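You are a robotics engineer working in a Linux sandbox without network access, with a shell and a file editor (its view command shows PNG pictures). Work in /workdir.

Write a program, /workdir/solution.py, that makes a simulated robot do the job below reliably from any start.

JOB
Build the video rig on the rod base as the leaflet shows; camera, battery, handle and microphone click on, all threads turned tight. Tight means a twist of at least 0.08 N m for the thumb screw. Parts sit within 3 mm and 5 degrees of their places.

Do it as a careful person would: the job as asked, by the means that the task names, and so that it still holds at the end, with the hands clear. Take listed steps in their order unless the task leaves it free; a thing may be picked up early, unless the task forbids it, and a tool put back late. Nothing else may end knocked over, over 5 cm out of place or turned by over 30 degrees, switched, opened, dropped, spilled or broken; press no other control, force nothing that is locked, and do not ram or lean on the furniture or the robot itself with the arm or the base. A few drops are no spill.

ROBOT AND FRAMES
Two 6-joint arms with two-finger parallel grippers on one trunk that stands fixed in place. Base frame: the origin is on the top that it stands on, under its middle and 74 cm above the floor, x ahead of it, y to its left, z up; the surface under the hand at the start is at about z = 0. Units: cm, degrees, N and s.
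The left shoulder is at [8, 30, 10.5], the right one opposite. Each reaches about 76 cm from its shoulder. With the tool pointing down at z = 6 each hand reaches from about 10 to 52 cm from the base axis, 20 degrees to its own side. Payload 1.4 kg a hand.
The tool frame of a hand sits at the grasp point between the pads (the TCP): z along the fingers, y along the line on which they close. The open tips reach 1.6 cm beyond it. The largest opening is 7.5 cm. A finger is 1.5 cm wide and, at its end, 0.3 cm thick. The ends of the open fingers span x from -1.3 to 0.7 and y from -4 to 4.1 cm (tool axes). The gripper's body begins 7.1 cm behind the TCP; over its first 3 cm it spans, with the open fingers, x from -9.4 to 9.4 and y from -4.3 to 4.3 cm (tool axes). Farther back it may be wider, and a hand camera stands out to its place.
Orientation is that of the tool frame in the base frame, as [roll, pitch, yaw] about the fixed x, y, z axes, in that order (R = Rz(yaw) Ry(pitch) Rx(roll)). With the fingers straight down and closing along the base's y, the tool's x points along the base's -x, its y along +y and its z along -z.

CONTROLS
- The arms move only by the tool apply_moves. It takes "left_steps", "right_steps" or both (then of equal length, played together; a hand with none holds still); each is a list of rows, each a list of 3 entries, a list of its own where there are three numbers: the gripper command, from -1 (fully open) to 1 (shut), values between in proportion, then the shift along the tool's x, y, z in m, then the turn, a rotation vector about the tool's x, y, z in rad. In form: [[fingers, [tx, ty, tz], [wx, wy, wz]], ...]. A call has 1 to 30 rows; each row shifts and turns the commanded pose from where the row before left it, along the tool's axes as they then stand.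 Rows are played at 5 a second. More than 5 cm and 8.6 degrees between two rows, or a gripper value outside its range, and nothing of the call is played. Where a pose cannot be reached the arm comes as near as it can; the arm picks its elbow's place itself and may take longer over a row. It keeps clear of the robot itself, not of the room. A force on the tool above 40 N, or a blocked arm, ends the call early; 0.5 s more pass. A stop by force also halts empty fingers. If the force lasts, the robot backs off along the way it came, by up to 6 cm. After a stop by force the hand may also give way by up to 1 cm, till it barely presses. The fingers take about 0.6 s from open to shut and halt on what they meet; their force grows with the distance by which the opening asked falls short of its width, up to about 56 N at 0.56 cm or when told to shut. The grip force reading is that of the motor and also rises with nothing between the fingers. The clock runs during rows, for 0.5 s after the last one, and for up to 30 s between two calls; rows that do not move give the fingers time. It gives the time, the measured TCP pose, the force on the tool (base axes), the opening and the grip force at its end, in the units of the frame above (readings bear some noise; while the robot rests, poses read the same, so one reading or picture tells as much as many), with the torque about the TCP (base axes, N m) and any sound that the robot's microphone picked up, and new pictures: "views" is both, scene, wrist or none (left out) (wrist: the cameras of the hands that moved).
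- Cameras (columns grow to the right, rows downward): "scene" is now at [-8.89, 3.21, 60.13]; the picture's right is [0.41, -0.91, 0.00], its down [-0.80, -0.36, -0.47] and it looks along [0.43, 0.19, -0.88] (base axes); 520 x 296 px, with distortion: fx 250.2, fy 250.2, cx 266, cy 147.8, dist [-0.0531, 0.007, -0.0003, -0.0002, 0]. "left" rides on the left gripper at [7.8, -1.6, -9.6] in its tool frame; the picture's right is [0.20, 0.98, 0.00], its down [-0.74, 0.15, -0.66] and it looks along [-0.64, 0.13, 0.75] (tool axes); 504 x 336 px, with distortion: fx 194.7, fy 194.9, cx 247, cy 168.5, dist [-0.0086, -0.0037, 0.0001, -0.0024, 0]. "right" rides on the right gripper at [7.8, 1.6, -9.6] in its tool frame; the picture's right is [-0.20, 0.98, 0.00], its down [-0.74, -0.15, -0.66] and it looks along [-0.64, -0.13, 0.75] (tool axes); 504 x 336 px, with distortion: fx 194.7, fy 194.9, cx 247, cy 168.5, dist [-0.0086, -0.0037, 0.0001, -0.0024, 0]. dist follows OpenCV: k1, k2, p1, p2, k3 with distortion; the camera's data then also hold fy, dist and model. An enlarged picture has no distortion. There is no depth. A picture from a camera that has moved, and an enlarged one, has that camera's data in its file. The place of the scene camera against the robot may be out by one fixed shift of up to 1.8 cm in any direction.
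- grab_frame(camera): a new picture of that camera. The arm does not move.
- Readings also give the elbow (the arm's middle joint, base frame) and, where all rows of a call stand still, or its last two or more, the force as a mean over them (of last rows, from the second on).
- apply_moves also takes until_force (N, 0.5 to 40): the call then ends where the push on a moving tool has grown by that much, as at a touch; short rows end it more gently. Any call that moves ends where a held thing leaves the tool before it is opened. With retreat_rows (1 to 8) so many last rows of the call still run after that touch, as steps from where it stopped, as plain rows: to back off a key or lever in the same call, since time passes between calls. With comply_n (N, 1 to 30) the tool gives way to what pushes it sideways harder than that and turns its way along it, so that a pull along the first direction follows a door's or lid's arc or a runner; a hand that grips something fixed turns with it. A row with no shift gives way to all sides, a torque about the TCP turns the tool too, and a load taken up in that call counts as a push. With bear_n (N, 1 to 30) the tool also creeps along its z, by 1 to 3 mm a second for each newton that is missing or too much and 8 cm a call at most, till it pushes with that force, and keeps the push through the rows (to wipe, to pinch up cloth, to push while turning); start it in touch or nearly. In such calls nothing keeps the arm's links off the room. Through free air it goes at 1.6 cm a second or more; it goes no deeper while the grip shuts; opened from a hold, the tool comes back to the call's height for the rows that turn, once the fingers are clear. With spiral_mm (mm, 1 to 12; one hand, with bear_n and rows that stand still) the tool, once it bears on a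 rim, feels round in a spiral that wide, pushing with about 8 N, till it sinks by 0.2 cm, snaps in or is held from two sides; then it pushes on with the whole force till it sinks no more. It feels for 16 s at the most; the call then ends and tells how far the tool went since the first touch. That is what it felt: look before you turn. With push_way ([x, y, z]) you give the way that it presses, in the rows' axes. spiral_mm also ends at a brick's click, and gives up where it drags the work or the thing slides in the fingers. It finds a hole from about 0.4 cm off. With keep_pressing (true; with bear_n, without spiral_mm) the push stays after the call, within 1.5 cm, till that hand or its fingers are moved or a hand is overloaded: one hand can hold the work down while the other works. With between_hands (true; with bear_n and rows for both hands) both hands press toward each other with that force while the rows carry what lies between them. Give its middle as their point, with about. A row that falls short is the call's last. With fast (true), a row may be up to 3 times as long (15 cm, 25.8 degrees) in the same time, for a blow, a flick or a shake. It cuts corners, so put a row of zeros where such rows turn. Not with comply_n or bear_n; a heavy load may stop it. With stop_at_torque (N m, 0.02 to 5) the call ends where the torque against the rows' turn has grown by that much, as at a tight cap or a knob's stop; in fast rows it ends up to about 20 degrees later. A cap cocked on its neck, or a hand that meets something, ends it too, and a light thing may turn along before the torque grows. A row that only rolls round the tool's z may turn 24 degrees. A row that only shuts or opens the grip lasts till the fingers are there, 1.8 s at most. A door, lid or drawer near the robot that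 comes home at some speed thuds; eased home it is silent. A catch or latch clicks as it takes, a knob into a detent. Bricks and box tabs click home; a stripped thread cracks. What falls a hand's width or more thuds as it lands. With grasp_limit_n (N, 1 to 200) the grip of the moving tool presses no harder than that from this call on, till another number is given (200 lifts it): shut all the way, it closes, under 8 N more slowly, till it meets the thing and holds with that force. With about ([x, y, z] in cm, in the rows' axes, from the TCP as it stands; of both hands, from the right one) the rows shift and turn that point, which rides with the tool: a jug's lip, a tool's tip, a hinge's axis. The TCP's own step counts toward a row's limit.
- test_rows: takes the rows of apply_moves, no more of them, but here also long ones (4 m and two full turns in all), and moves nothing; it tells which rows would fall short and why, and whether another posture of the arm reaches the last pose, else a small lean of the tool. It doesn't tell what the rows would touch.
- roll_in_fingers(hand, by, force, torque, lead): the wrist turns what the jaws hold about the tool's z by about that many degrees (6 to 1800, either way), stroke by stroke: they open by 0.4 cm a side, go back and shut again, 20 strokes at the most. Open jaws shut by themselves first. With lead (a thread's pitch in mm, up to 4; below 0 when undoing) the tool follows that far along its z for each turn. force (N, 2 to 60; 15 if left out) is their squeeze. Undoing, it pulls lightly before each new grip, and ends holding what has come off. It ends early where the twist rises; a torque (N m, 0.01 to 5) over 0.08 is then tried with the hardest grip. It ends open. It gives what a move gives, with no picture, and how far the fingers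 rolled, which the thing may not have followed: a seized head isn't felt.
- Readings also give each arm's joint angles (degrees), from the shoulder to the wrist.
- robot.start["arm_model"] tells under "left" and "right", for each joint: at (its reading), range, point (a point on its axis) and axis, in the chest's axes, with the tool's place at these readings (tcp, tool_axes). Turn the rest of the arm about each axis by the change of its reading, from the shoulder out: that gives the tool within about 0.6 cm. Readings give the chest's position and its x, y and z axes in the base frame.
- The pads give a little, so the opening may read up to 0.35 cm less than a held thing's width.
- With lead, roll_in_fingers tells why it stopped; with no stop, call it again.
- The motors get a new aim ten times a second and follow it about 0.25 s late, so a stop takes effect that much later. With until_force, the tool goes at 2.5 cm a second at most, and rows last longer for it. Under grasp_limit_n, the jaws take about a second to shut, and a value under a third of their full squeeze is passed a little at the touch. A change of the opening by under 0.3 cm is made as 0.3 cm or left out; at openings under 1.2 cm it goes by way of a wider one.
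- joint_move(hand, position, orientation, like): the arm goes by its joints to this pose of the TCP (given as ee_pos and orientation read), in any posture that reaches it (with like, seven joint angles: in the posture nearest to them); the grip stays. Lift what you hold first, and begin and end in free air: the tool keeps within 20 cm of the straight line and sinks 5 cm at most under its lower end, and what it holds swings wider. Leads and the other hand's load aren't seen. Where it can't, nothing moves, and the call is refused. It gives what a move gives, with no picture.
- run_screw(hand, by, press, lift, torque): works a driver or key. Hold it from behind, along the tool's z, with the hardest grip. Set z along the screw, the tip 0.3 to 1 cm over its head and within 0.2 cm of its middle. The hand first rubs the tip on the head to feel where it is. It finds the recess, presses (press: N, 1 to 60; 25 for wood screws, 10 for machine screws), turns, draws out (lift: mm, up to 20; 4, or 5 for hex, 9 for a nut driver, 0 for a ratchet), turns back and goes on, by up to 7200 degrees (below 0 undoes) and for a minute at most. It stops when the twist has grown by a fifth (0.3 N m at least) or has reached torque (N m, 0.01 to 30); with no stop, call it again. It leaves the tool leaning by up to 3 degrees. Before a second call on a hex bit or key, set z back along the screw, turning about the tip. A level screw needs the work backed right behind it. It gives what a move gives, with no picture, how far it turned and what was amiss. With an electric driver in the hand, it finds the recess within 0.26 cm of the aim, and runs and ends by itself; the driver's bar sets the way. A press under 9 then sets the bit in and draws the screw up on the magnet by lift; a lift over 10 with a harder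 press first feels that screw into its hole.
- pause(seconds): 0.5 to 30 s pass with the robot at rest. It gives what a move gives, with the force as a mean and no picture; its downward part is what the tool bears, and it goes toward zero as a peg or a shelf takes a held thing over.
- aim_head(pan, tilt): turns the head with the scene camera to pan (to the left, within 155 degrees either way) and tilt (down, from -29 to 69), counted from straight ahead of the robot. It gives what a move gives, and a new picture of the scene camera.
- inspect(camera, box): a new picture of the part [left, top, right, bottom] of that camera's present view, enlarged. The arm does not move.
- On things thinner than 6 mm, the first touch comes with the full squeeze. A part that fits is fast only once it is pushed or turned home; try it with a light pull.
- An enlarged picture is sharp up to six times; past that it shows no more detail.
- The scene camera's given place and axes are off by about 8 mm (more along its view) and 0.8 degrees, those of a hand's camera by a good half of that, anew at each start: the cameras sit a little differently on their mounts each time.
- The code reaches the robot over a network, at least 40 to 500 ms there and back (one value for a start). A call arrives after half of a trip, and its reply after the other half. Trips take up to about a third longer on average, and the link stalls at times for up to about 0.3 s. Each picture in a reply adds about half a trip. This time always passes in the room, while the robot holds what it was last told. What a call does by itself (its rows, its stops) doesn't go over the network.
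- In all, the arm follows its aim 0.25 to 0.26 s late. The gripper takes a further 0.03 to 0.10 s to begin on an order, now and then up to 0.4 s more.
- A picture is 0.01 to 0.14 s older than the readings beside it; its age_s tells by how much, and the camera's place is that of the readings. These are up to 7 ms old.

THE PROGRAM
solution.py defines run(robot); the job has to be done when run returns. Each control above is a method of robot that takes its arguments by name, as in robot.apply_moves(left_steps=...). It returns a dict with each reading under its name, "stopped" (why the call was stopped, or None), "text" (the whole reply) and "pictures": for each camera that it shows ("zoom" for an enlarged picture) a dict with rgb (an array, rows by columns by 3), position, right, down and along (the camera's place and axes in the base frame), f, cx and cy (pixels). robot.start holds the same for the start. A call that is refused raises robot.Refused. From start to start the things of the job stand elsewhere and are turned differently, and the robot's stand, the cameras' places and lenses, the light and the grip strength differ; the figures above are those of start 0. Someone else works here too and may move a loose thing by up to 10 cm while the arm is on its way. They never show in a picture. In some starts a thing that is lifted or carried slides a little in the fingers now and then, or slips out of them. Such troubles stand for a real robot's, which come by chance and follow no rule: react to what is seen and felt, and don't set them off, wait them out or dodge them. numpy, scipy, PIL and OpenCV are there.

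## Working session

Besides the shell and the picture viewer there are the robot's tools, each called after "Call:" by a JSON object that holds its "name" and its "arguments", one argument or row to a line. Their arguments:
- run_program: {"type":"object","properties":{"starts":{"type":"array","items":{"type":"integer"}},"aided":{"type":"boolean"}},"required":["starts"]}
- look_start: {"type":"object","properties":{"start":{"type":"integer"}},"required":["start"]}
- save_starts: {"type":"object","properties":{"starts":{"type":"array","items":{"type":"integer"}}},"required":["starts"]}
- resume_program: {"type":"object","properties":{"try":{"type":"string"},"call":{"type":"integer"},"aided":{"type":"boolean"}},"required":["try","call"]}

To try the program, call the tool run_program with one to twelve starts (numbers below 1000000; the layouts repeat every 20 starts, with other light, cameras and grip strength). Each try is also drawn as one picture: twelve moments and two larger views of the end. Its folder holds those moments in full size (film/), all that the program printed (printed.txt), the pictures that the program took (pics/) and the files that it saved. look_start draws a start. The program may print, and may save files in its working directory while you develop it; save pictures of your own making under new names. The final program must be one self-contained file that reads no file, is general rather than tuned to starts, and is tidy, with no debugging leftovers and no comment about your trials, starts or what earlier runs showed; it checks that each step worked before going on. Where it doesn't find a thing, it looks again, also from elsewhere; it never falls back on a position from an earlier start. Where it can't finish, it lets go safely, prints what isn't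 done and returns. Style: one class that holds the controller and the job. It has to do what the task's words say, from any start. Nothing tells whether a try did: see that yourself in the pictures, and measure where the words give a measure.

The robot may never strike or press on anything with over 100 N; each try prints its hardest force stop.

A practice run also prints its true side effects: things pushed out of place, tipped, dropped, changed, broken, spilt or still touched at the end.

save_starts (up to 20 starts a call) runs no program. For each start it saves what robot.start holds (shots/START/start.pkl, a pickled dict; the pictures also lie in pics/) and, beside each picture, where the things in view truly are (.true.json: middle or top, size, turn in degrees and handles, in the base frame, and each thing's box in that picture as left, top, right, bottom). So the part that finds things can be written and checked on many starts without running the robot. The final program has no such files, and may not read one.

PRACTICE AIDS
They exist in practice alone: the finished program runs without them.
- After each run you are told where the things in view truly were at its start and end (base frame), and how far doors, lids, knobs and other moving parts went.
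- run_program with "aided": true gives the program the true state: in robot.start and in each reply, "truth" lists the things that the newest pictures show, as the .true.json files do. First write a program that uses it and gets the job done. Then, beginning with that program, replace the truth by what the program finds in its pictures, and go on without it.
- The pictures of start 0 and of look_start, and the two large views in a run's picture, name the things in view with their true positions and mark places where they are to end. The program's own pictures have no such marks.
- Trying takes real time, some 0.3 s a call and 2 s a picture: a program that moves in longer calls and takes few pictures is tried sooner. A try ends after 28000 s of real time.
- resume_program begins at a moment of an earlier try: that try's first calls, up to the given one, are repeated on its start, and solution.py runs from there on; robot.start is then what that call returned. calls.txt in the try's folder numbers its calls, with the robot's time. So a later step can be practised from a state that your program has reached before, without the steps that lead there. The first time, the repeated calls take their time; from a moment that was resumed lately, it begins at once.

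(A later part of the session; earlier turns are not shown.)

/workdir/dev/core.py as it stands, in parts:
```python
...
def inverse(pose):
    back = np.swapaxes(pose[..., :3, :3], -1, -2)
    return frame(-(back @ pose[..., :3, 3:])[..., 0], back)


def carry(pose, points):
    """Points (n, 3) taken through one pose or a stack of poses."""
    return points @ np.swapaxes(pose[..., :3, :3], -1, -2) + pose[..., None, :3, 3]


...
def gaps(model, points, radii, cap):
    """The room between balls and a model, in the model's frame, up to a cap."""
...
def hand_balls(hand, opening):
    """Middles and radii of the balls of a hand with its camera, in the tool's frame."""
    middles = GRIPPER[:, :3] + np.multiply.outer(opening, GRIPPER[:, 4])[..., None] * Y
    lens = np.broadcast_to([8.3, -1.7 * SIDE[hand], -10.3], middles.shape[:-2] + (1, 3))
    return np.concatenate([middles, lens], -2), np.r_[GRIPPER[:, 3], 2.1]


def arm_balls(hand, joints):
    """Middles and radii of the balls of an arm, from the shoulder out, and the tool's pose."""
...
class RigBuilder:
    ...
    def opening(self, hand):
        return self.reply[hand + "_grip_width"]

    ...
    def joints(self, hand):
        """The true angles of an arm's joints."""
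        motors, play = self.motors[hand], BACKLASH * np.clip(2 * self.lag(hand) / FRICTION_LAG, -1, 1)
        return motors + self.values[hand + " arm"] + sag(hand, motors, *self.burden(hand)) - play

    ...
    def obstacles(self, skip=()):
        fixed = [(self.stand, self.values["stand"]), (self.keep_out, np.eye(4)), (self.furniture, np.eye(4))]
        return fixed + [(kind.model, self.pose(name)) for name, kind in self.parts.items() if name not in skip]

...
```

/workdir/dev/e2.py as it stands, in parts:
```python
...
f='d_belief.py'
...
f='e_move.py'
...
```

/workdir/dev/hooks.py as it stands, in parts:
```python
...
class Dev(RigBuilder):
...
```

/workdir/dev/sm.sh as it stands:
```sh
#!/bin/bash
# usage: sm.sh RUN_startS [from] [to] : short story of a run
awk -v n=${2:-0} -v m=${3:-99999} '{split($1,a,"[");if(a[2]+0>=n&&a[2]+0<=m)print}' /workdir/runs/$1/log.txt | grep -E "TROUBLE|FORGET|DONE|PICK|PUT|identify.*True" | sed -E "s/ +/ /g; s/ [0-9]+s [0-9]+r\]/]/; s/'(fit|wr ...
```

View /tmp/ov.png

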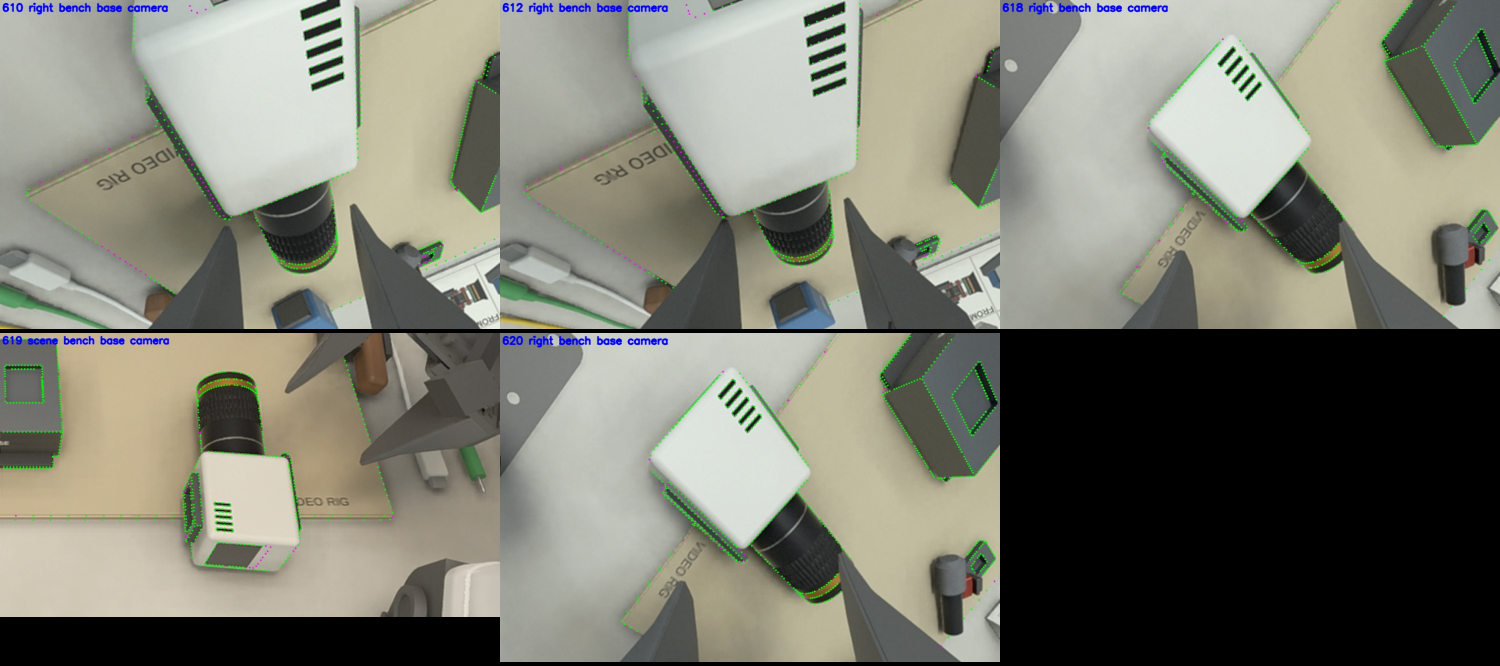

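```bash
cd /workdir/dev; cat > ld.py <<'EOF'
# load a checkpoint offline: j=load('049_start13',613)
import sys,os,pickle
_src=open('/workdir/dev/core.py').read()+'\n'+open('/workdir/dev/hooks.py').read()
exec(compile(_src,'sol','exec'))
class _R:
    class Refused(Exception): pass
    start=pickle.load(open('/workdir/shots/4/start.pkl','rb'))
def load(run,n):
    ns=sorted(int(f[:-4]) for f in os.listdir(f'/workdir/runs/{run}/ck'));n=max(k for k in ns if k<=n)
    os.makedirs('/tmp/ld',exist_ok=True);os.chdir('/tmp/ld')
    j=Dev(_R(),f'/workdir/runs/{run}/ck/{n}.pkl');j.out=sys.stdout;os.chdir('/workdir/dev');return j
EOF
python3 - <<'EOF'
from ld import *
c=pickle.load(open('/workdir/runs/049_start13/calls.pkl','rb'))
for n,name,k,r in c:
    if 608<=n<=614 and 't' in r: print(n,r['right_ee_pos'],r['right_joint angles'],r['right_contact_force'],r['right_wrist_torque'],r['right_elbow'])
for n in (610,612):
    j=load('049_start13',n);h='right';q=j.joints(h)
    arm,ar,tool=arm_balls(h,q);m,r=hand_balls(h,j.opening(h));P=carry(tool,m)
    D=cdist(P,arm[:10])-r[:,None]-ar[:10];a,b=np.unravel_index(D.argmin(),D.shape);print(n,np.degrees(q),D.min(),'hand ball',m[a],P[a],'arm ball',b,arm[b])
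    W=carry(j.values['stand'],P)
    for (model,pose),nm in zip(j.obstacles(),['stand','keep','furn']+list(j.parts)):
        g=gaps(model,carry(inverse(pose),W),r,4)
        if g.min()<4: print(nm,g.min(),m[g.argmin()])
    print('lens',P[-1],'body',P[-7:-4])
EOF
```

```text
608 [28.66, -55.74, 15.97] [-52.4, -1.6, 0.0, 100.7, 52.1, 86.1, 14.6] [-0.3, -1.1, 1.1] [0.01, 0.01, 0.01] [6.81, -30.98, 36.89]
609 [23.64, -21.47, 8.43] [12.7, -28.2, 0.0, 136.2, 51.8, 81.0, 25.0] [0.9, -0.8, 1.7] [-0.02, 0.05, 0.05] [-4.21, -32.32, 33.8]
611 [23.94, -21.45, 7.67] [13.1, -26.8, 0.0, 137.0, 50.0, 81.7, 25.4] [-5.1, -4.1, 17.4] [-0.52, 0.26, -0.07] [-3.61, -32.19, 34.11]
613 [23.85, -21.47, 7.86] [13.1, -25.2, 0.0, 135.5, 51.8, 81.8, 25.7] [-1.4, -1.1, 6.0] [-0.23, 0.06, -0.03] [-3.01, -32.1, 34.4]
614 [23.88, -21.45, 7.88] [13.1, -25.2, 0.0, 135.5, 51.8, 81.8, 25.7] [-0.9, -1.2, 5.4] [-0.19, 0.14, 0.0] [-3.01, -32.1, 34.4]
610 [  9.61 -28.   136.42  53.21  -9.73  20.89] 3.3595918943758836 hand ball [  8.3   1.7 -10.3] [ 12.73 -21.67  16.28] arm ball 0 [  7.97 -29.67  10.5 ]
camera 0.4983593729053911 [ 0.47 -3.09  1.47]
lens [ 12.73 -21.67  16.28] body [[ 24.54 -25.81  19.04]
 [ 23.71 -26.47  21.84]
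 [ 22.85 -27.15  24.74]]
612 [  9.99 -26.5  137.15  51.44  -9.06  21.3 ] 3.3039384570136505 hand ball [  8.3   1.7 -10.3] [ 13.13 -21.52  15.62] arm ball 0 [  7.97 -29.65  10.5 ]
camera 0.08045304790301336 [ 0.47 -3.09  1.47]
lens [ 13.13 -21.52  15.62] body [[ 24.94 -25.69  18.33]
 [ 24.12 -26.31  21.15]
 [ 23.28 -26.96  24.06]]
```

```bash
cd /workdir/dev; for f in ../runs/049_start*/log.txt; do grep -H -A1 "resync" $f | grep -v "^--" | sed -E 's/..\/runs\/049_start//; s/\/log.txt[:-]/ /; s/ [0-9]+s [0-9]+r\]/]/; s/ +/ /g' | grep resync; done | cut -c1-90; ./sm.sh 049_start18 0 430
```

```text
1 [22] resync left None [-0.14 1.17 -1.22 0.12 -0.48 -0.12]
1 [37] resync right None [ 0.06 1.16 -0.89 0.25 0.14 0.07]
1 [50] resync right None [-0.15 0.15 -0.73 1.05 0.37 -0.24]
1 [169] resync left None [ 0.2 -0.55 1.08 -0.85 0.16 -0.01]
1 [231] resync right None [-0.4 0.78 -1.54 1.07 -0.47 0.01]
1 [232] resync right None [-0.25 -0.63 1.33 -0.74 -0.35 -0.39]
1 [259] resync left thumb screw 1 [-0.21 0. -0.04 -0.35 -0.72 2.04]
1 [265] resync left None [ 0.03 -0.04 0.19 0.02 0.22 -2.04]
1 [319] resync left None [ 0.18 -0.67 1.02 -0.42 0.1 -0.31]
1 [324] resync right None [ 0.05 0.76 -1.27 0.29 -0.11 0.1 ]
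1 [325] resync right None [ 0.37 -0.63 1.46 -0.81 -0.03 0.34]
1 [332] resync right None [-0.06 0.12 0.6 -1.07 0.26 0.05]
1 [333] resync right None [-0. 0.42 -1.23 0.75 0.22 -0.07]
1 [334] resync right None [-0.1 -0.41 1.38 -1.34 -0.04 -0.02]
1 [337] resync right thumb screw 2 [ 0. 1.56 -3.31 2.76 0. 0. ]
1 [406] resync left thumb screw 2 [-0.17 0.27 -0.13 -0.17 -0.25 1.11]
1 [412] resync left None [-0.24 -0.18 0.2 0.08 0.07 -1.3 ]
1 [476] resync left None [ 0.15 0.81 -1.25 0.6 -0.11 -0.29]
1 [541] resync right camera [ 0.43 -0.16 0.13 4.24 0.23 1.59]
1 [561] resync right None [-0.04 -0.06 -0.38 -2.36 -0.17 -0.63]
1 [564] resync right None [-0.19 0.03 0.12 -2.11 0.31 -1.12]
1 [605] resync left None [-0.04 0.45 -1.01 0.72 -0.32 0.35]
1 [824] resync right None [ 0.05 0.74 -1.69 1.25 0.35 -0.06]
1 [825] resync right None [ 0.21 -0.58 1.46 -1.63 -0.37 0.43]
1 [930] resync right None [ 0.13 0.51 -1.35 0.8 0.31 -0.24]
1 [932] resync right None [ 0.08 -0.34 1.05 -0.85 0.04 0.03]
1 [933] resync right None [-0.09 0.73 -1.37 1.13 -0.1 0.09]
1 [961] resync right None [-0.1 -0.33 0.68 -1.65 -0.49 0.79]
1 [1020] resync left None [ 0.09 0.53 -1.07 0.51 0.04 0.11]
10 [2] resync left None [ 0.06 -0.74 1.83 -0.3 -0.1 0.53]
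10 [99] resync left None [-0.02 -0.47 1.09 -0.08 0.11 0.1 ]
10 [151] resync left None [-0.17 -1.04 1.75 -0.81 -0.13 0.03]
10 [153] resync left None [-0.05 -1.72 3.21 -1.79 -0.06 -0.19]
10 [155] resync left None [ 0.07 0.58 -1.21 0.53 0.07 0.28]
10 [173] resync right None [-0.14 0.18 -0.32 1.05 -0.21 -0.55]
10 [176] resync right None [ 0.25 -0.05 0.79 -1.33 0.02 0.78]
10 [207] resync right thumb screw 2 [ 0.06 -0.06 -0.08 -0.01 -0.2 1.2 ]
10 [324] resync left None [ 0.1 -0.18 1.18 -0.99 -0.06 0.03]
10 [331] resync left None [-0.06 -0.9 1.84 -0.76 -0.11 -0.19]
10 [360] resync right thumb screw 1 [-0.01 0.08 0.11 0. -0.39 2.17]
10 [366] resync right None [-0.05 -0.25 -0.15 0. 0.31 -2.02]
10 [549] resync right camera [ 0.13 0.41 -1.45 0.24 0.28 0.37]
10 [596] resync left None [-0.15 -0.45 1.21 -0.4 -0.18 -0.03]
10 [634] resync left hood [ 0.08 -0.21 0.37 1.24 -0.31 -0.54]
10 [654] resync left None [ 0.54 0.06 0.18 -2.51 0.84 -0.68]
10 [681] resync left None [ 0.17 0.41 -1.61 0.95 -0.04 0.19]
10 [685] resync right None [ 0.02 0.7 -1.14 0.45 0.05 0.25]
10 [686] resync right None [-0.35 -0.43 1.09 -0.7 -0.29 -0.3 ]
10 [688] resync left None [-0.13 -0.58 1.21 -0.04 -0.22 0.02]
10 [714] resync left None [ 0.15 0.45 -1.08 0.3 0.04 -0. ]
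10 [779] resync left None [-0.23 0.89 -1.01 0.37 -0.19 0.13]
10 [791] resync left None [-0.07 -0.01 -0.43 -1.01 0.06 0.32]
10 [857] resync left None [ 0.97 -1.48 -1.05 3.23 -3.92 -0.77]
10 [862] resync left None [-0.46 1.22 1.85 -3.15 3.79 1.21]
10 [908] resync left hood [-0.45 -0.09 0.3 1.04 -0.49 -0.28]
10 [912] resync right None [-0. 0.64 -1.14 0.64 -0.11 -0.03]
10 [916] resync right None [-1.03 0.16 -0.12 1.08 0.34 -0.35]
10 [919] resync right None [-1.51 -0.08 0.48 0.95 0.99 -0.6 ]
10 [920] resync right None [-1.24 -0.05 0.01 0.32 -0.34 -0.04]
10 [935] resync right None [ 3.36 0.23 0.61 -5.32 0.53 3.34]
10 [936] resync right None [ 1.2 1.82 -2.59 0.15 -1.81 0.4 ]
10 [950] resync right None [ 0.09 0.26 -0.3 -0.1 -1.26 0.02]
10 [963] resync right None [-0.35 0.39 0.42 -0.06 2.21 -0.12]
10 [966] resync left hood [-0.21 0.45 -0.03 -2.05 -0.45 -1.14]
10 [991] resync right None [-1. -0.41 -0.67 1.73 1.69 -0.76]
10 [1015] resync right None [-0.11 -0.36 1.04 -1.55 0.12 1.02]
10 [1016] resync right None [ 0.08 0.18 -1.12 0.83 -0.02 -0.33]
12 [99] resync left None [ 0.38 -0.91 1.02 -0.24 0.15 0.21]
12 [118] resync right hood [-0.43 -0.1 1.11 -0.1 -0.5 0.63]
12 [188] resync right None [ 0.02 1.5 -2.78 1.35 0.04 0.12]
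12 [189] resync right None [-0.22 -0.94 2.23 -0.98 0.18 -0.14]
12 [225] resync right None [-0.18 -0.94 1.28 -0.62 -0.08 0.31]
12 [238] resync left thumb screw 2 [ 0.07 0.07 -0.2 -0.34 -0.08 1.34]
12 [244] resync left None [-0.27 -0.06 0.09 0.21 -0.15 -1.38]
12 [304] resync right None [-0.02 -0.15 1.05 -0.5 0.1 -0.14]
12 [363] resync left thumb screw 1 [-0.24 0.03 -0.12 -0.05 -0.45 2.03]
12 [369] resync left None [ 0.42 0.29 -0.12 -0. 0.49 -1.84]
12 [475] resync left None [ 0.03 1.01 -1.41 1.02 -0.17 -0.12]
12 [486] resync left camera [ 0.2 0. 1.19 -0.78 0. 0.15]
12 [490] resync left camera [ 0.2 -0.54 1.49 -0.02 0.1 -0.31]
12 [522] resync left camera [ 0.14 0.36 -0.92 1.59 -0.64 0.09]
12 [541] resync left None [ 0.19 -0.57 -0.52 -0.54 1.16 -0.39]
12 [546] resync right camera [-0.03 0.52 -0.21 1. 0.36 -0.13]
12 [583] resync right None [ 0.13 -0.66 1.15 -0.45 -0.01 0.07]
12 [601] resync left hood [ 0.05 0.73 -0.02 1.44 0. 0. ]
12 [604] resync left hood [ 0.54 -1.49 2.62 -1.62 0.39 -1.14]
12 [605] resync left hood [-0.05 -0.36 0.85 -1.95 0.25 -0.61]
12 [606] resync left hood [-0.39 0.74 -0.74 0.08 0.03 1.45]
12 [653] resync left None [ 0.08 0.37 -0.61 0.94 -0.28 1.01]
12 [654] resync left None [ 0.03 -0.07 0.14 -0.94 0.16 -1.11]
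12 [665] resync left None [ 0.1 -0.6 0.45 -1.01 0.26 -0.94]
12 [674] resync left None [ 0.06 1.06 -1.34 0.5 0.22 0.02]
12 [926] resync right None [-0.14 -0.4 0.58 -1.02 -0.15 0.59]
12 [973] resync right None [ 0.22 -0.72 1.69 -0.44 0.71 -0.4 ]
12 [1012] resync right None [ 0.13 0.45 -1.4 0.89 0.14 -0.33]
13 [163] resync left None [-0.09 1.11 -0.77 0.42 -0.09 -0.03]
13 [280] resync left None [-0.1 -0.22 1.18 -0.5 -0.31 0.03]
13 [346] resync left None [-0.38 1.16 -0.62 0.78 -0.24 0. ]
13 [347] resync left None [-0.34 -0.96 1.08 -0.78 -0.91 -0.41]
13 [360] resync left thumb screw 1 [-0.32 0.18 0.48 -1.05 0.31 3.91]
13 [361] resync left thumb screw 1 [ 0.63 3.38 -13.9 11.78 -5.15 91.15]
13 [383] resync left thumb screw 1 [-0.05 -0.2 0.43 -0.69 -0.39 1.68]
13 [389] resync left None [ 0.08 0.02 -0.03 0.28 0.23 -1.48]
13 [464] resync left None [-0.19 1.26 -0.55 -0.17 0.19 -0.04]
13 [494] resync left thumb screw 2 [-0.02 -0.12 -0.01 -0.04 -0.29 1.7 ]
13 [500] resync left None [-0.22 0.09 -0.08 -0.04 0.06 -1.81]
13 [556] resync left None [ 0.15 -0.29 1.13 -0.6 0.03 0.41]
13 [611] resync right None [-0.31 -1.14 -2.2 4.11 0.26 -0.21]
13 [616] resync right None [ 0.19 0.51 1.02 -1.18 0.2 -0.07]
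13 [656] resync right None [-0.38 -0.54 0.75 -0.36 -1.07 0.34]
13 [661] resync left camera [ 0.21 -0. 0.58 1. -0.21 0.17]
13 [682] resync left None [-0.14 -0.8 0.98 -1.02 -0.02 0.01]
13 [882] resync right None [-0.15 0.1 0.24 -1.18 -0.21 0.22]
13 [976] resync right None [ 0.27 -0.31 1.04 -0.45 0.14 -0.06]
14 [4] resync right None [ 0.01 -0.35 1.09 -0.05 0.07 -0.51]
14 [22] resync left None [ 0.11 1.38 -1.3 0.2 0.21 0.22]
14 [25] resync left None [-0.09 -0.37 1.11 -0.48 -0.01 -0.08]
14 [34] resync left None [ 0.27 0.53 -1.51 0.8 0.11 0.38]
14 [36] resync left None [-0.07 -1.3 2.94 -1.47 -0.33 0.12]
14 [63] resync left None [-0.07 -0.36 1.19 -0.14 0.08 0.12]
14 [104] resync right None [ 0.12 0.36 -1.08 0.38 0.22 -0.07]
14 [134] resync left None [ 0.12 0.51 -1.53 0.87 0.32 0.03]
14 [184] resync right None [-0.04 -0.64 1.07 -0.18 -0.41 0.27]
14 [234] resync right None [-0.21 0.42 -1.23 0.65 -0.12 0.01]
14 [264] resync right thumb screw 1 [-0.04 -0.38 0.04 -0.26 -0.56 1.66]
14 [270] resync right None [ 0.07 0.69 -0.34 0.17 0.56 -1.3 ]
14 [389] resync right None [ 0.24 -0.46 1.31 -0.56 -0.51 0.21]
14 [390] resync left None [-0.34 0.31 -1.38 0.64 0.01 -0.49]
14 [391] resync left None [-0.05 -1.18 2.08 -1.06 -0. 0.09]
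14 [395] resync left None [-0.09 0.49 -0.98 1.11 0.26 0.31]
14 [446] resync right thumb screw 2 [ 0.1 -0.07 0.19 -0.49 -0.35 1.26]
14 [532] resync right None [ 0.07 0.04 -0.06 -0.17 -0.46 1.06]
14 [542] resync right None [ 0.47 0.12 -0.39 0.17 -0.25 1.45]
14 [568] resync right None [ 0.06 -0.07 -0.38 -0.01 -0.65 1.35]
14 [588] resync right None [ 0.27 -0.18 0.21 -0.4 -0.23 1.2 ]
14 [616] resync right None [ 0.29 -0.27 1.68 -1.11 -0.01 0.39]
14 [674] resync right camera [ 0.25 0.11 0.08 -0.42 1.05 0.33]
14 [677] resync right camera [ 0.37 -0.23 1. -2.8 0.8 2.13]
14 [689] resync right None [-0.02 0.08 -0.55 1.12 -0.88 -0.09]
14 [746] resync right None [-0.62 -0.62 1.18 -0.57 -0.1 -0.03]
14 [763] resync right hood [-0.26 0.03 1.24 -0.27 -0.83 -0.45]
14 [766] resync right hood [-0.02 -1.15 1.85 -0.86 0.48 1.16]
14 [770] resync left None [-0.34 -0.5 1.32 -0.88 -0.53 -0.02]
14 [782] resync right None [-0.14 -0.14 -0.31 -1.16 -0.62 0.14]
14 [875] resync right None [-0.04 0.47 -1.06 0.45 -0.31 -0.03]
14 [936] resync right None [-0. 0.66 -1.06 0.6 0.03 -0.18]
14 [977] resync right None [ 0.08 0.3 -1.37 1.68 0.17 -0.27]
14 [981] resync left None [-0.22 -0.65 1.12 -0.68 -0.28 -0.48]
14 [1047] resync left None [ 0.25 0.55 -1. 0.97 0.27 -0.14]
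14 [1082] resync left None [-0.2 -0.63 1.27 -0.54 0.23 -0.09]
14 [1084] resync right None [ 0.27 -0.45 1.45 -1. -0.2 0.23]
14 [1086] resync right None [-0.03 0.21 -1.35 0.96 -0.03 0.21]
14 [1189] resync right None [-0.44 0.29 1.11 -0.66 -0.64 -0.18]
14 [1190] resync right None [-0.28 -0.51 1.08 -0.6 -0.56 0.31]
14 [1228] resync left None [ 0.19 -0.5 1.51 -1.15 0.31 -0.25]
14 [1230] resync right None [-0.13 -0.54 1.15 -0.45 -0. 0.15]
14 [1309] resync left None [-0. -0.06 0.92 -1.83 -0.06 0.57]
14 [1313] resync left None [-0.22 0.85 -1.02 0.26 -0.1 -0.21]
14 [1315] resync left None [ 0.06 -0.32 1.41 -0.29 -0.35 0.33]
14 [1321] resync left None [ 0.29 0.91 -2.31 0.99 0.4 0.25]
14 [1322] resync left None [ 0.23 -1.9 3.51 -1.64 0.1 0.13]
14 [1333] resync left None [ 0.34 1.85 -3.66 2.05 0.17 0.3 ]
14 [1334] resync left None [-0.08 -2.28 4.69 -2.54 -0.28 -0.53]
14 [1335] resync left None [-0.42 1.17 -1.91 0.84 0.14 0.11]
14 [1345] resync left None [ 0.24 -0.44 1.46 -0.73 -0.17 0.03]
14 [1346] resync left None [ 0.36 0.85 -1.42 0.82 0.35 0.01]
14 [1347] resync left None [ 0.17 -0.4 1.25 -0.73 0.49 0.38]
14 [1348] resync left None [-0.23 -0.68 1.07 -0.33 -0.18 -0.16]
14 [1349] resync left None [ 0.1 0.54 -1.26 0.7 -0.15 -0.13]
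14 [1351] resync left None [ 0.09 -0.89 2.01 -1.18 -0.23 0.22]
14 [1358] resync left None [ 0.27 -1.27 3.16 -1.41 -0.1 -0.21]
14 [1361] resync left None [-0.37 0.85 -1.77 1.07 -0.31 -0.16]
14 [1362] resync left None [ 0.14 -1.65 2.69 -1.29 -0.3 0.12]
14 [1413] resync left None [-0.05 -1.05 1.81 -0.51 0.07 0.47]
14 [1422] resync left None [ 0.02 0.92 -1.6 0.87 -0.01 0.16]
14 [1433] resync left None [ 0.37 -0.29 1.04 -1. 0.05 -0.2 ]
14 [1434] resync left None [-0.03 0.56 -1.25 0.68 0.12 0.36]
14 [1443] resync left None [ 0.08 -1.29 2.16 -1.53 0.03 -0.68]
14 [1444] resync left None [-0.42 1.14 -1.76 0.45 0. -0.19]
15 [4] resync right None [-0.17 -0.45 1.13 -0.38 0.11 0. ]
15 [22] resync left None [-0.06 0.02 1.09 -0.77 -0.29 0.36]
15 [39] resync right None [ 0.24 -0.42 1.09 -0.44 0.31 0.16]
15 [264] resync left None [ 0.16 0.02 -0.24 1.02 -0.08 0.46]
15 [270] resync right None [ 0.3 0.48 0.23 -1.71 0.04 0.74]
15 [274] resync right None [ 0.23 0.85 -1.67 0.83 0.08 0.04]
15 [286] resync left thumb screw 1 [-0.12 -0.34 0.05 -0.41 0.12 1.71]
15 [292] resync left None [ 0.05 0.48 -0.22 0.37 -0.11 -1.57]
15 [420] resync left None [ 0.11 -0.58 1.12 -0.53 -0.25 0.04]
15 [440] resync right thumb screw 2 [-0.01 -0.12 0. -0.14 -0.75 2.38]
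15 [446] resync right None [-0.05 0.27 0.15 -0.2 0.55 -2.05]
15 [501] resync right None [-0.4 -1.47 3.54 -1.6 -0.25 0.38]
15 [565] resync right camera [ 0.18 0.36 0.12 -0.31 1.62 0.11]
15 [583] resync right None [-0.28 0.14 -0.67 1.03 -1.56 0.25]
15 [587] resync right None [-0.24 -0.77 1.75 -0.97 -0.15 0.24]
15 [681] resync left None [-0.21 0.56 -1.52 0.72 0.05 -0.4 ]
15 [682] resync left None [-0.5 -0.28 1.04 -0.69 0.13 -0.48]
15 [729] resync left None [-0.33 0.48 -1.22 1.01 -0.04 -0.52]
15 [850] resync left None [-0.29 -0.51 1.49 -0.72 -0.05 0. ]
15 [960] resync right None [-0.39 0.23 -0.35 -1.52 0.29 0.48]
15 [981] resync left None [-0.01 -0.08 0.26 -1.05 -0.19 0.52]
15 [985] resync left None [-0.04 -0.84 1.03 0.08 -0.31 -0.26]
15 [1010] resync right None [-0.28 -0.67 1.05 -0.66 0.02 -0.1 ]
15 [1011] resync left None [-0.16 -0.14 1.36 -1.3 -0.14 0.11]
15 [1012] resync left None [ 0.11 0.35 -1.5 1.18 0.58 -0.15]
15 [1053] resync left None [-0.18 0.52 -1.46 1.08 -0.26 -0. ]
16 [2] resync left None [ 0.44 0.33 -0.24 0.6 0.36 1.01]
16 [4] resync right None [-0.27 -0.66 1.13 -0.07 0.09 -0.59]
16 [40] resync right None [-0.34 0.5 -1.61 1.1 -0.18 0.16]
16 [50] resync right None [ 0.06 -0.65 1.32 -1.03 -0.44 0.34]
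16 [52] resync right None [-0.13 0. -1.26 0.57 0.2 -0.09]
16 [139] resync left None [ 0. 0.98 -1.37 0.48 0.24 0.13]
16 [174] resync right None [-0.19 0.21 0.19 -1.26 -0.38 0.34]
16 [215] resync left thumb screw 1 [-0.06 0.15 -0.35 0.07 -0.05 2.06]
16 [221] resync left None [-0.12 0.17 0.11 0. -0.19 -2. ]
16 [290] resync left None [ 0.04 -0.25 1.15 -0.51 -0.01 -0. ]
16 [348] resync right None [ 0.04 -0.52 0.63 -1.3 0.3 0.69]
16 [397] resync left thumb screw 2 [-0.13 0.35 -0.6 0.47 -0.59 2.2 ]
16 [403] resync left None [-0.03 -0.09 0.43 -0.38 0.43 -2.21]
16 [512] resync right None [ 0.01 -0.11 -0.71 1. 0.19 0.08]
16 [515] resync right None [-0.73 -0.19 0.6 -0.08 -1.31 -0. ]
16 [519] resync right camera [ 0. -0.4 0.24 -2.24 0. -0.58]
16 [522] resync right camera [ 0.12 0.45 -0.11 1.38 1.62 -1.32]
16 [540] resync right None [-0.25 0.23 -0.69 0.3 -1.17 0.13]
16 [581] resync left None [ 0.52 -0.67 1.72 -0.85 0. 0.22]
16 [730] resync left None [ 0.1 0.51 -1.69 0.9 -0.01 0.1 ]
16 [810] resync right handle [ 0.1 0.75 -0.03 -1.36 0.51 -0.51]
16 [853] resync right None [ 0.5 -0.54 1.67 -1.17 0.08 0.36]
16 [885] resync right None [-0.19 -0.33 0.2 -1.21 -0.34 0.39]
16 [889] resync right None [-0.27 -1.19 1.69 -0.81 -0.03 -0.17]
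16 [930] resync right None [-0.04 0.57 -1.94 0.89 -0.22 -0.02]
16 [948] resync right None [0.25 1.42 0.06 2.14 1.86 0.03]
16 [978] resync left None [ 0.24 -1.01 0.79 0.14 -0.15 0.02]
16 [980] resync right None [ 0.18 0.24 -1.31 0.81 0.02 0.13]
16 [981] resync right None [ 0.26 -1.1 1.82 -0.64 0.03 0.03]
16 [998] resync right None [ 0.06 1.61 -0.63 3.48 1.3 -0.18]
16 [1048] resync right None [0.29 1.17 0.25 2.25 1.9 0.06]
16 [1096] resync right None [-12.41 -26.07 34.52 -61.46 -9.27 22.46]
16 [1122] resync left None [-0.21 -0.41 1.06 -0.3 -0.11 0.01]
16 [1123] resync left None [-0.06 0.66 -1.06 0.45 0.24 -0.05]
17 [173] resync left None [ 0.06 0.08 -0.97 1.11 0.07 0.09]
17 [177] resync left None [-0.42 -0.41 1.05 -0.75 -0.7 -0.01]
17 [246] resync left None [ 0.4 0.67 -1.1 0.87 -0.17 0.16]
17 [287] resync left thumb screw 1 [ 0.02 -0.1 -0.11 -0.27 -0.33 2.42]
17 [293] resync left None [ 0.11 -0.14 0.53 -0.32 0.12 -2.38]
17 [349] resync left None [ 0.03 0.44 -1.41 0.73 0.11 0.21]
17 [385] resync right None [ 0.37 -0.53 0.88 -1.89 0.35 1.09]
17 [438] resync left thumb screw 2 [-0.21 -0.13 0.19 -0.5 -0.59 1.89]
17 [444] resync left None [-0. 0.06 -0.17 0.24 0.47 -2.04]
17 [510] resync left None [ 0.22 -0.34 1.21 -0.6 0.31 -0.15]
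17 [558] resync left None [ 0.45 -0.55 1. -0.63 0.15 0.05]
17 [571] resync right camera [ 0.2 -0.1 0.17 -1.47 0. -0.1 ]
17 [574] resync right camera [ 0.22 -0.09 0.62 -1.31 1.28 1.53]
17 [592] resync right None [-0.33 0.6 -0.6 -0.5 -1.34 1.05]
17 [596] resync right None [-0.31 -0.76 1.15 -0.38 -0.25 0. ]
17 [818] resync right None [-0.23 -0.07 -0.28 1.28 0.33 -0.42]
17 [846] resync left None [ 0.13 0.64 -1.11 0.67 0.18 0.52]
17 [869] resync right None [-0.24 1.32 -1.99 1.08 -0.52 0.05]
17 [883] resync right None [-0.27 -0.48 1.65 -0.86 -0.32 0.4 ]
17 [889] resync right None [ 0.07 -0.65 0.99 -1.11 0.46 -0.22]
17 [890] resync right None [-0.04 0.43 -1.3 1.33 -0.75 -0.21]
17 [904] resync right handle [ 0.11 0.32 0.7 -1.96 0.14 -0.58]
17 [975] resync right None [ 0.23 -0.43 0.58 -1.16 -0.04 0.95]
17 [991] resync left microphone [-0.01 0.16 0.14 -1.36 0.07 0.48]
17 [1045] resync left None [-0.04 1.05 0.09 2.38 -0.88 -0.05]
17 [1178] resync left None [-0.24 0.6 -1.43 0.5 -0.16 -0.01]
18 [146] resync left None [ 0.31 0.93 -1.34 0.74 0.19 0.24]
18 [147] resync left None [ 0.28 -1.36 2.19 -1.04 0.26 -0. ]
18 [356] resync left None [ 0.47 -0.75 1.01 -0.68 0.25 0.17]
18 [360] resync left None [-0.26 1.77 -1.14 0.89 0.2 0.05]
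18 [366] resync left None [ 0.08 -1.25 0.96 -0.6 0.27 -0.26]
18 [392] resync right None [ 0.04 -0.16 0.23 -1.09 -0.03 -0.11]
18 [429] resync right None [-0.19 0.87 -1.45 0.69 -0.49 -0.13]
18 [431] resync right None [-0.12 1.1 -2.06 0.78 0.1 0.19]
18 [436] resync right None [-0.24 -0.43 1.84 -1.37 -0.25 0.39]
18 [437] resync right None [ 0.49 0.47 -1.54 0.89 -0.04 -0.04]
18 [441] resync left None [-0.15 1.14 -0.82 0.92 0.57 0.27]
18 [449] resync left None [-0.27 -1.06 1.15 -0.49 0. -0.26]
18 [450] resync left None [-0.19 0.73 -1.4 0.24 -0.26 -0.2 ]
18 [462] resync left None [-0.32 0.29 1.49 -0.74 0.44 -0.23]
18 [479] resync right None [-0.48 -0.79 1.81 -0.85 -0.69 -0.05]
18 [484] resync left None [-0.28 1.08 -0.69 0.42 0.19 -0.32]
18 [494] resync right None [ 0.24 0.69 -1.03 0.74 0.11 0.06]
18 [522] resync right None [-0.24 -0.14 1.26 -0.86 -0.4 0.35]
18 [523] resync right None [ 0.35 0.38 -1.11 0.44 -0.39 0.12]
19 [1] resync left None [-0.13 0.4 -1.31 0.25 -0.26 -0.02]
19 [22] resync left None [-0.23 -0.66 1.36 -0.97 -0.47 -0.19]
19 [23] resync left None [ 1.02 0.88 -1.03 1.08 0.04 1.19]
19 [37] resync right None [ 0.39 -0.18 1.22 -0.84 0.06 0.17]
19 [57] resync left None [-0.01 -1.31 0.95 0.39 -0.13 0.37]
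19 [177] resync right None [ 0.01 0.46 -1.34 0.53 0.1 -0.32]
19 [179] resync right None [ 0. -0.57 1.45 -0.73 0.02 0.3 ]
19 [223] resync left thumb screw 2 [ 0. 0.23 -0.28 -0.02 -0.73 2.35]
19 [229] resync left None [ 0.08 -0.08 -0.07 0.13 0.58 -1.91]
19 [289] resync left None [ 0.48 -0.75 1.05 -0.01 0.07 -0.1 ]
19 [307] resync right thumb screw 1 [ 0. -0.41 1.31 -0.83 0. 0. ]
19 [347] resync left None [-0.12 -1.06 0.51 0.67 -0.13 0.09]
19 [366] resync right None [-0.1 -0.95 1.71 -0.86 -0.08 0.19]
19 [378] resync left thumb screw 1 [-0.05 -0.23 -0.04 -0.27 -0.35 2.1 ]
19 [384] resync left None [ 0.06 -0.12 0.41 0. 0.17 -1.85]
19 [505] resync right camera [-0.09 0.4 0.51 1.99 1.28 -0.57]
19 [508] resync right camera [ 0.02 0.67 -1.02 0.93 0.71 -0.59]
19 [515] resync left None [-0.84 -0.57 -0.39 1.28 -0.59 -0.42]
19 [532] resync right None [-0.13 0.78 -1.3 1.13 -0.13 -0.14]
19 [549] resync left None [ 0.44 -0.21 -1.35 0.74 -0.3 0.11]
19 [571] resync left None [ 0.51 -0.76 1.25 -0.32 0.36 0.39]
19 [682] resync left None [-0.49 0.52 -1.18 0.68 -0.34 -0.29]
19 [727] resync left None [ 0.37 0.57 -1.11 0.48 0.48 0.21]
19 [728] resync left None [ 0.08 -0.53 1.15 -0.86 0.04 0.05]
19 [821] resync right handle [-0.25 1.48 -0.32 -2.51 0.04 -1.54]
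19 [844] resync left None [ 0.13 1.36 -3.18 1.71 0.63 -0.16]
19 [860] resync left None [-0.01 0.23 -1.6 0.91 -0.13 0.19]
19 [943] resync right None [ 0.16 0.51 -1.2 0.56 -0.32 0.46]
19 [983] resync right None [-0.14 0.38 -1.06 0.84 -0.15 -0.27]
19 [990] resync left None [ 1.07 0.58 -0.24 0.36 0.35 0.88]
3 [2] resync left None [ 0.29 -0.87 1.96 -0.74 -0.47 0.33]
3 [23] resync left None [ 0.05 -0.49 1.26 -0.28 -0.32 -0.17]
3 [127] resync left None [-0.09 -0.96 1.27 -0.52 0.15 -0.22]
3 [223] resync right thumb screw 1 [ 0. 0.11 -0.3 0.03 -0.48 1.42]
3 [229] resync right None [-0.06 -0.12 0.63 -0.36 0.14 -1.31]
3 [285] resync right None [-0.01 0.09 1.02 -0.83 -0.64 0.22]
3 [301] resync right thumb screw 2 [ 0. 0.73 -1.09 1.24 0. 0. ]
3 [359] resync right None [-0.01 0.23 -1.07 0.39 0.02 -0.07]
3 [373] resync left thumb screw 2 [-0.07 0.32 -0.2 0.04 -0.11 1.91]
3 [379] resync left None [-0.01 0.08 -0.12 0.05 -0.07 -1.48]
3 [434] resync left None [-0.09 -0.69 1.31 -0.34 -0.15 -0.3 ]
3 [524] resync right None [-0.01 0.87 -1.62 0.42 -0.35 0.01]
3 [565] resync left None [ 0.46 -1.01 1.82 -0.89 0.66 0.02]
3 [705] resync left None [ 0.47 -1.21 1.83 -0.7 0.47 0.17]
3 [859] resync right None [-0.05 0.58 -1.68 1.09 0.32 -0.27]
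3 [860] resync right None [-0.09 -0.49 1.49 -0.84 0.21 -0.18]
3 [878] resync right microphone [-0.02 0.01 -0.25 1.32 0.15 -0.5 ]
3 [901] resync left microphone [ 0.31 0.6 0.13 -1.09 0.38 0.3 ]
3 [940] resync left None [-0.22 0.01 -0.19 -1.22 -0.29 0.31]
3 [946] resync left None [ 0.52 0.3 -0.82 1.34 -0.01 0.65]
3 [947] resync left None [ 0.04 -0.97 1.66 -1.03 0.22 -0.16]
3 [948] resync right None [-0.17 0.31 -1.02 0.88 -0.72 0.03]
3 [967] resync right None [ 0.07 -0.68 1.01 -0.52 0.12 0.02]
7 [2] resync left None [-0.14 -0.55 1.32 -0.23 -0.15 0.57]
7 [91] resync right None [-0.28 -0.62 1.2 -0.96 -0.05 -0.16]
7 [206] resync left None [ 0.08 0.15 -1.05 0.61 0. 0.24]
7 [217] resync right None [ 0.24 0.63 -1.07 0.83 -0.21 -0.01]
7 [245] resync right None [-0.18 0.83 -1.41 0.61 -0.21 -0.17]
7 [252] resync right None [-0.01 -0.32 1.1 -0.74 -0.02 0.03]
7 [272] resync right None [ 0.13 0.36 -1.02 0.54 0.06 -0.07]
7 [302] resync right thumb screw 1 [-0.19 -0.24 0.02 -0.5 -0.69 1.21]
7 [371] resync left None [-0.69 0.27 -1.04 0.68 -0.29 -0.31]
7 [372] resync left None [ 0.04 -0.29 1.76 -1.47 -0.13 0.24]
7 [389] resync right None [ 0.02 -0.56 1.01 -0.33 -0.23 -0.23]
7 [392] resync right None [-0.1 -0.13 -0.32 1.07 -0.01 -0.48]
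7 [406] resync left None [-0.11 0.66 -1.43 0.88 0. 0.32]
7 [441] resync left None [ 0.16 -0.63 1.03 -0.44 -0.17 0.08]
7 [444] resync right thumb screw 2 [-0.26 -0.19 -0.07 -0.42 -0.59 2.06]
7 [572] resync right camera [ 0.15 -0.1 0.42 -1.07 0. 0.29]
7 [595] resync right None [-0.49 -0.52 0.7 -0.61 -1.14 0.69]
7 [611] resync left camera [ 0.12 0.06 -1.15 0.99 0.04 0.06]
7 [622] resync left None [-0.08 0.72 -1.65 0.65 -0.02 0.33]
7 [623] resync left None [ 0.54 -0.6 1.51 -0.67 -0.08 0.21]
7 [649] resync left None [ 0.72 0.47 -0.05 -0.76 0.28 1.01]
7 [665] resync right None [ 0.1 -0.44 1.73 -0.49 0.12 -0.33]
7 [680] resync left None [-0.04 -0.35 0.01 -1.01 0.54 0.23]
7 [684] resync left None [ 0.2 -0.76 1.07 -0.55 0.42 -0.01]
7 [686] resync right hood [-0.37 0.32 -0.82 -1.21 -0.27 -0.72]
7 [718] resync right None [ 0.35 -0.37 1.25 -0.29 0.21 0.03]
7 [810] resync right None [ 0.18 -0.39 1.02 -0.18 0.12 0.17]
7 [977] resync right handle [ 0.11 0.05 0.28 -1.81 0.33 -1.09]
7 [1014] resync right None [-0.29 -0.8 1.11 -0.58 0.12 -0.31]
7 [1019] resync right None [ 0.1 0.61 -1.64 0.95 -0.26 0.14]
7 [1029] resync right microphone [ 0. 1.02 -0.11 0.33 0. 0. ]
7 [1032] resync right microphone [ 0.37 -0.48 0.8 0.38 0.32 -1.05]
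7 [1048] resync right None [-0.24 -0.53 0.23 -1.41 0.1 1.08]
7 [1051] resync right None [ 0.11 0.69 -1.97 1.28 -0.03 -0.25]
7 [1052] resync right None [-0.18 -0.41 1.16 -0.86 -0.38 -0.06]
7 [1079] resync left None [-0.19 -0.96 1.44 -0.36 -0.06 -0.14]
7 [1087] resync left None [-0.35 0.72 -1.24 0.62 -0.17 -0.38]
7 [1088] resync left None [-0.28 -1.38 3.05 -1.66 -0.26 -0.24]
7 [1089] resync left None [-0.02 -0.86 1.53 -0.48 0.17 0.21]
7 [1102] resync left None [-0.07 1.28 -1.35 2.93 -0.67 0.19]
7 [1107] resync right None [-0.97 -0.01 -0.14 0.92 -0.5 -1.13]
7 [1177] resync left None [-0.01 1.9 -0.76 3.04 -0.14 0.02]
7 [1178] resync left None [-0.02 -0.3 -1.03 0.3 -0.28 0.18]
7 [1231] resync left None [ 0.1 0.63 -1.82 1.15 0.18 0.06]
7 [1233] resync left None [-0.02 -0.42 1.42 -0.34 -0.26 0.11]
7 [1248] resync left None [ 0.05 1.02 -0.46 2.45 -0.53 -0.15]
7 [1250] resync left None [ 0.34 0.87 -1.05 0.38 0.34 0.52]
7 [1251] resync left None [-0.05 -0.78 1.89 -0.38 -0.32 -0.16]
7 [1258] resync right None [ 0.2 0.79 -1.73 0.48 -0.07 0.11]
7 [1260] resync left None [-0.45 -1.23 2.64 -1.46 -0.37 -0.44]
7 [1261] resync left None [ 0.18 -0.09 1.19 -0.28 0.39 0.18]
7 [1277] resync left None [ 0.03 2.1 -1.95 3.65 -0.22 0.23]
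7 [1288] resync left None [-0.56 0.36 -1.09 0.88 -0.06 -0.34]
7 [1289] resync left None [-0.03 -1.38 3.48 -1.43 -0.13 0.21]
7 [1303] resync left None [ 0.04 1.87 -0.87 3.19 -0.02 0.17]
[10] identify green filter [12.97 15.18 1.09 -0.01 0. 0. ]
[11] identify orange filter [12.93 20.8 1.06 0. 0. -0. ]
[12] identify camera [ -2.58 -28.87 3.59 0.44 -1.52 0.45]
[13] identify hood [-12.04 30.83 0.85 -0.01 0.01 -1.33]
[14] identify battery [ 10.95 -28.67 2.86 -0.77 -1.74 1.77]
[15] identify handle [ 15.52 -25.69 2.16 -1.37 1.14 1.33]
[16] identify lens support [-0.55 19.01 0.8 -0. 0. -2.28]
[17] identify microphone [ 18.55 -12.09 1.81 1.13 -1.08 1.29]
[18] identify rod 1 [-2.82 45.98 1.52 0. 0. 2.35]
[19] identify rod 2 [10.19 29.89 1.59 0. 0.01 2.43]
[20] identify scr 1 [19.79 7.83 1.76 -2.02 0.35 2.05]
[21] identify scr 2 [10.18 7.36 1.75 1.93 0.47 -1.98]
[56] PICK lens support right w 1.8
[72] PUT lens support right None
[88] PICK rod 2 left w 1.5
[104] PUT rod 2 left far rod
[145] DONE far rod rod 2 error 0.30 [([27.2, 28.0, 1.5], -135.0, 0), ([33.0, -7.5, 3.0], -90.0, 16), ([30.0, -18.0, 2.8], -90.0, 0)]
[151] PICK rod 1 left w 1.5
[165] PUT rod 1 left near rod
[260] TROUBLE the rod 1 did not go in ['put', 'put', 'enter']
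[268] PUT rod 1 left near rod
[311] PUT rod 1 left None
[329] PICK rod 1 left w 1.5
[332] TROUBLE the rod 1 is not where it was ['pick', 'pick', 'seize']
[344] PICK rod 1 left w 1.5
[348] TROUBLE out of the left arm's reach ['pick', 'pick', 'seize', 'slide', 'line']
[364] PICK hood right w 6.34
[379] PUT hood right None
[395] PICK hood right w 6.34
[407] PUT hood right None
[423] TROUBLE no way to bring the near rod to its place ['fetch']
```

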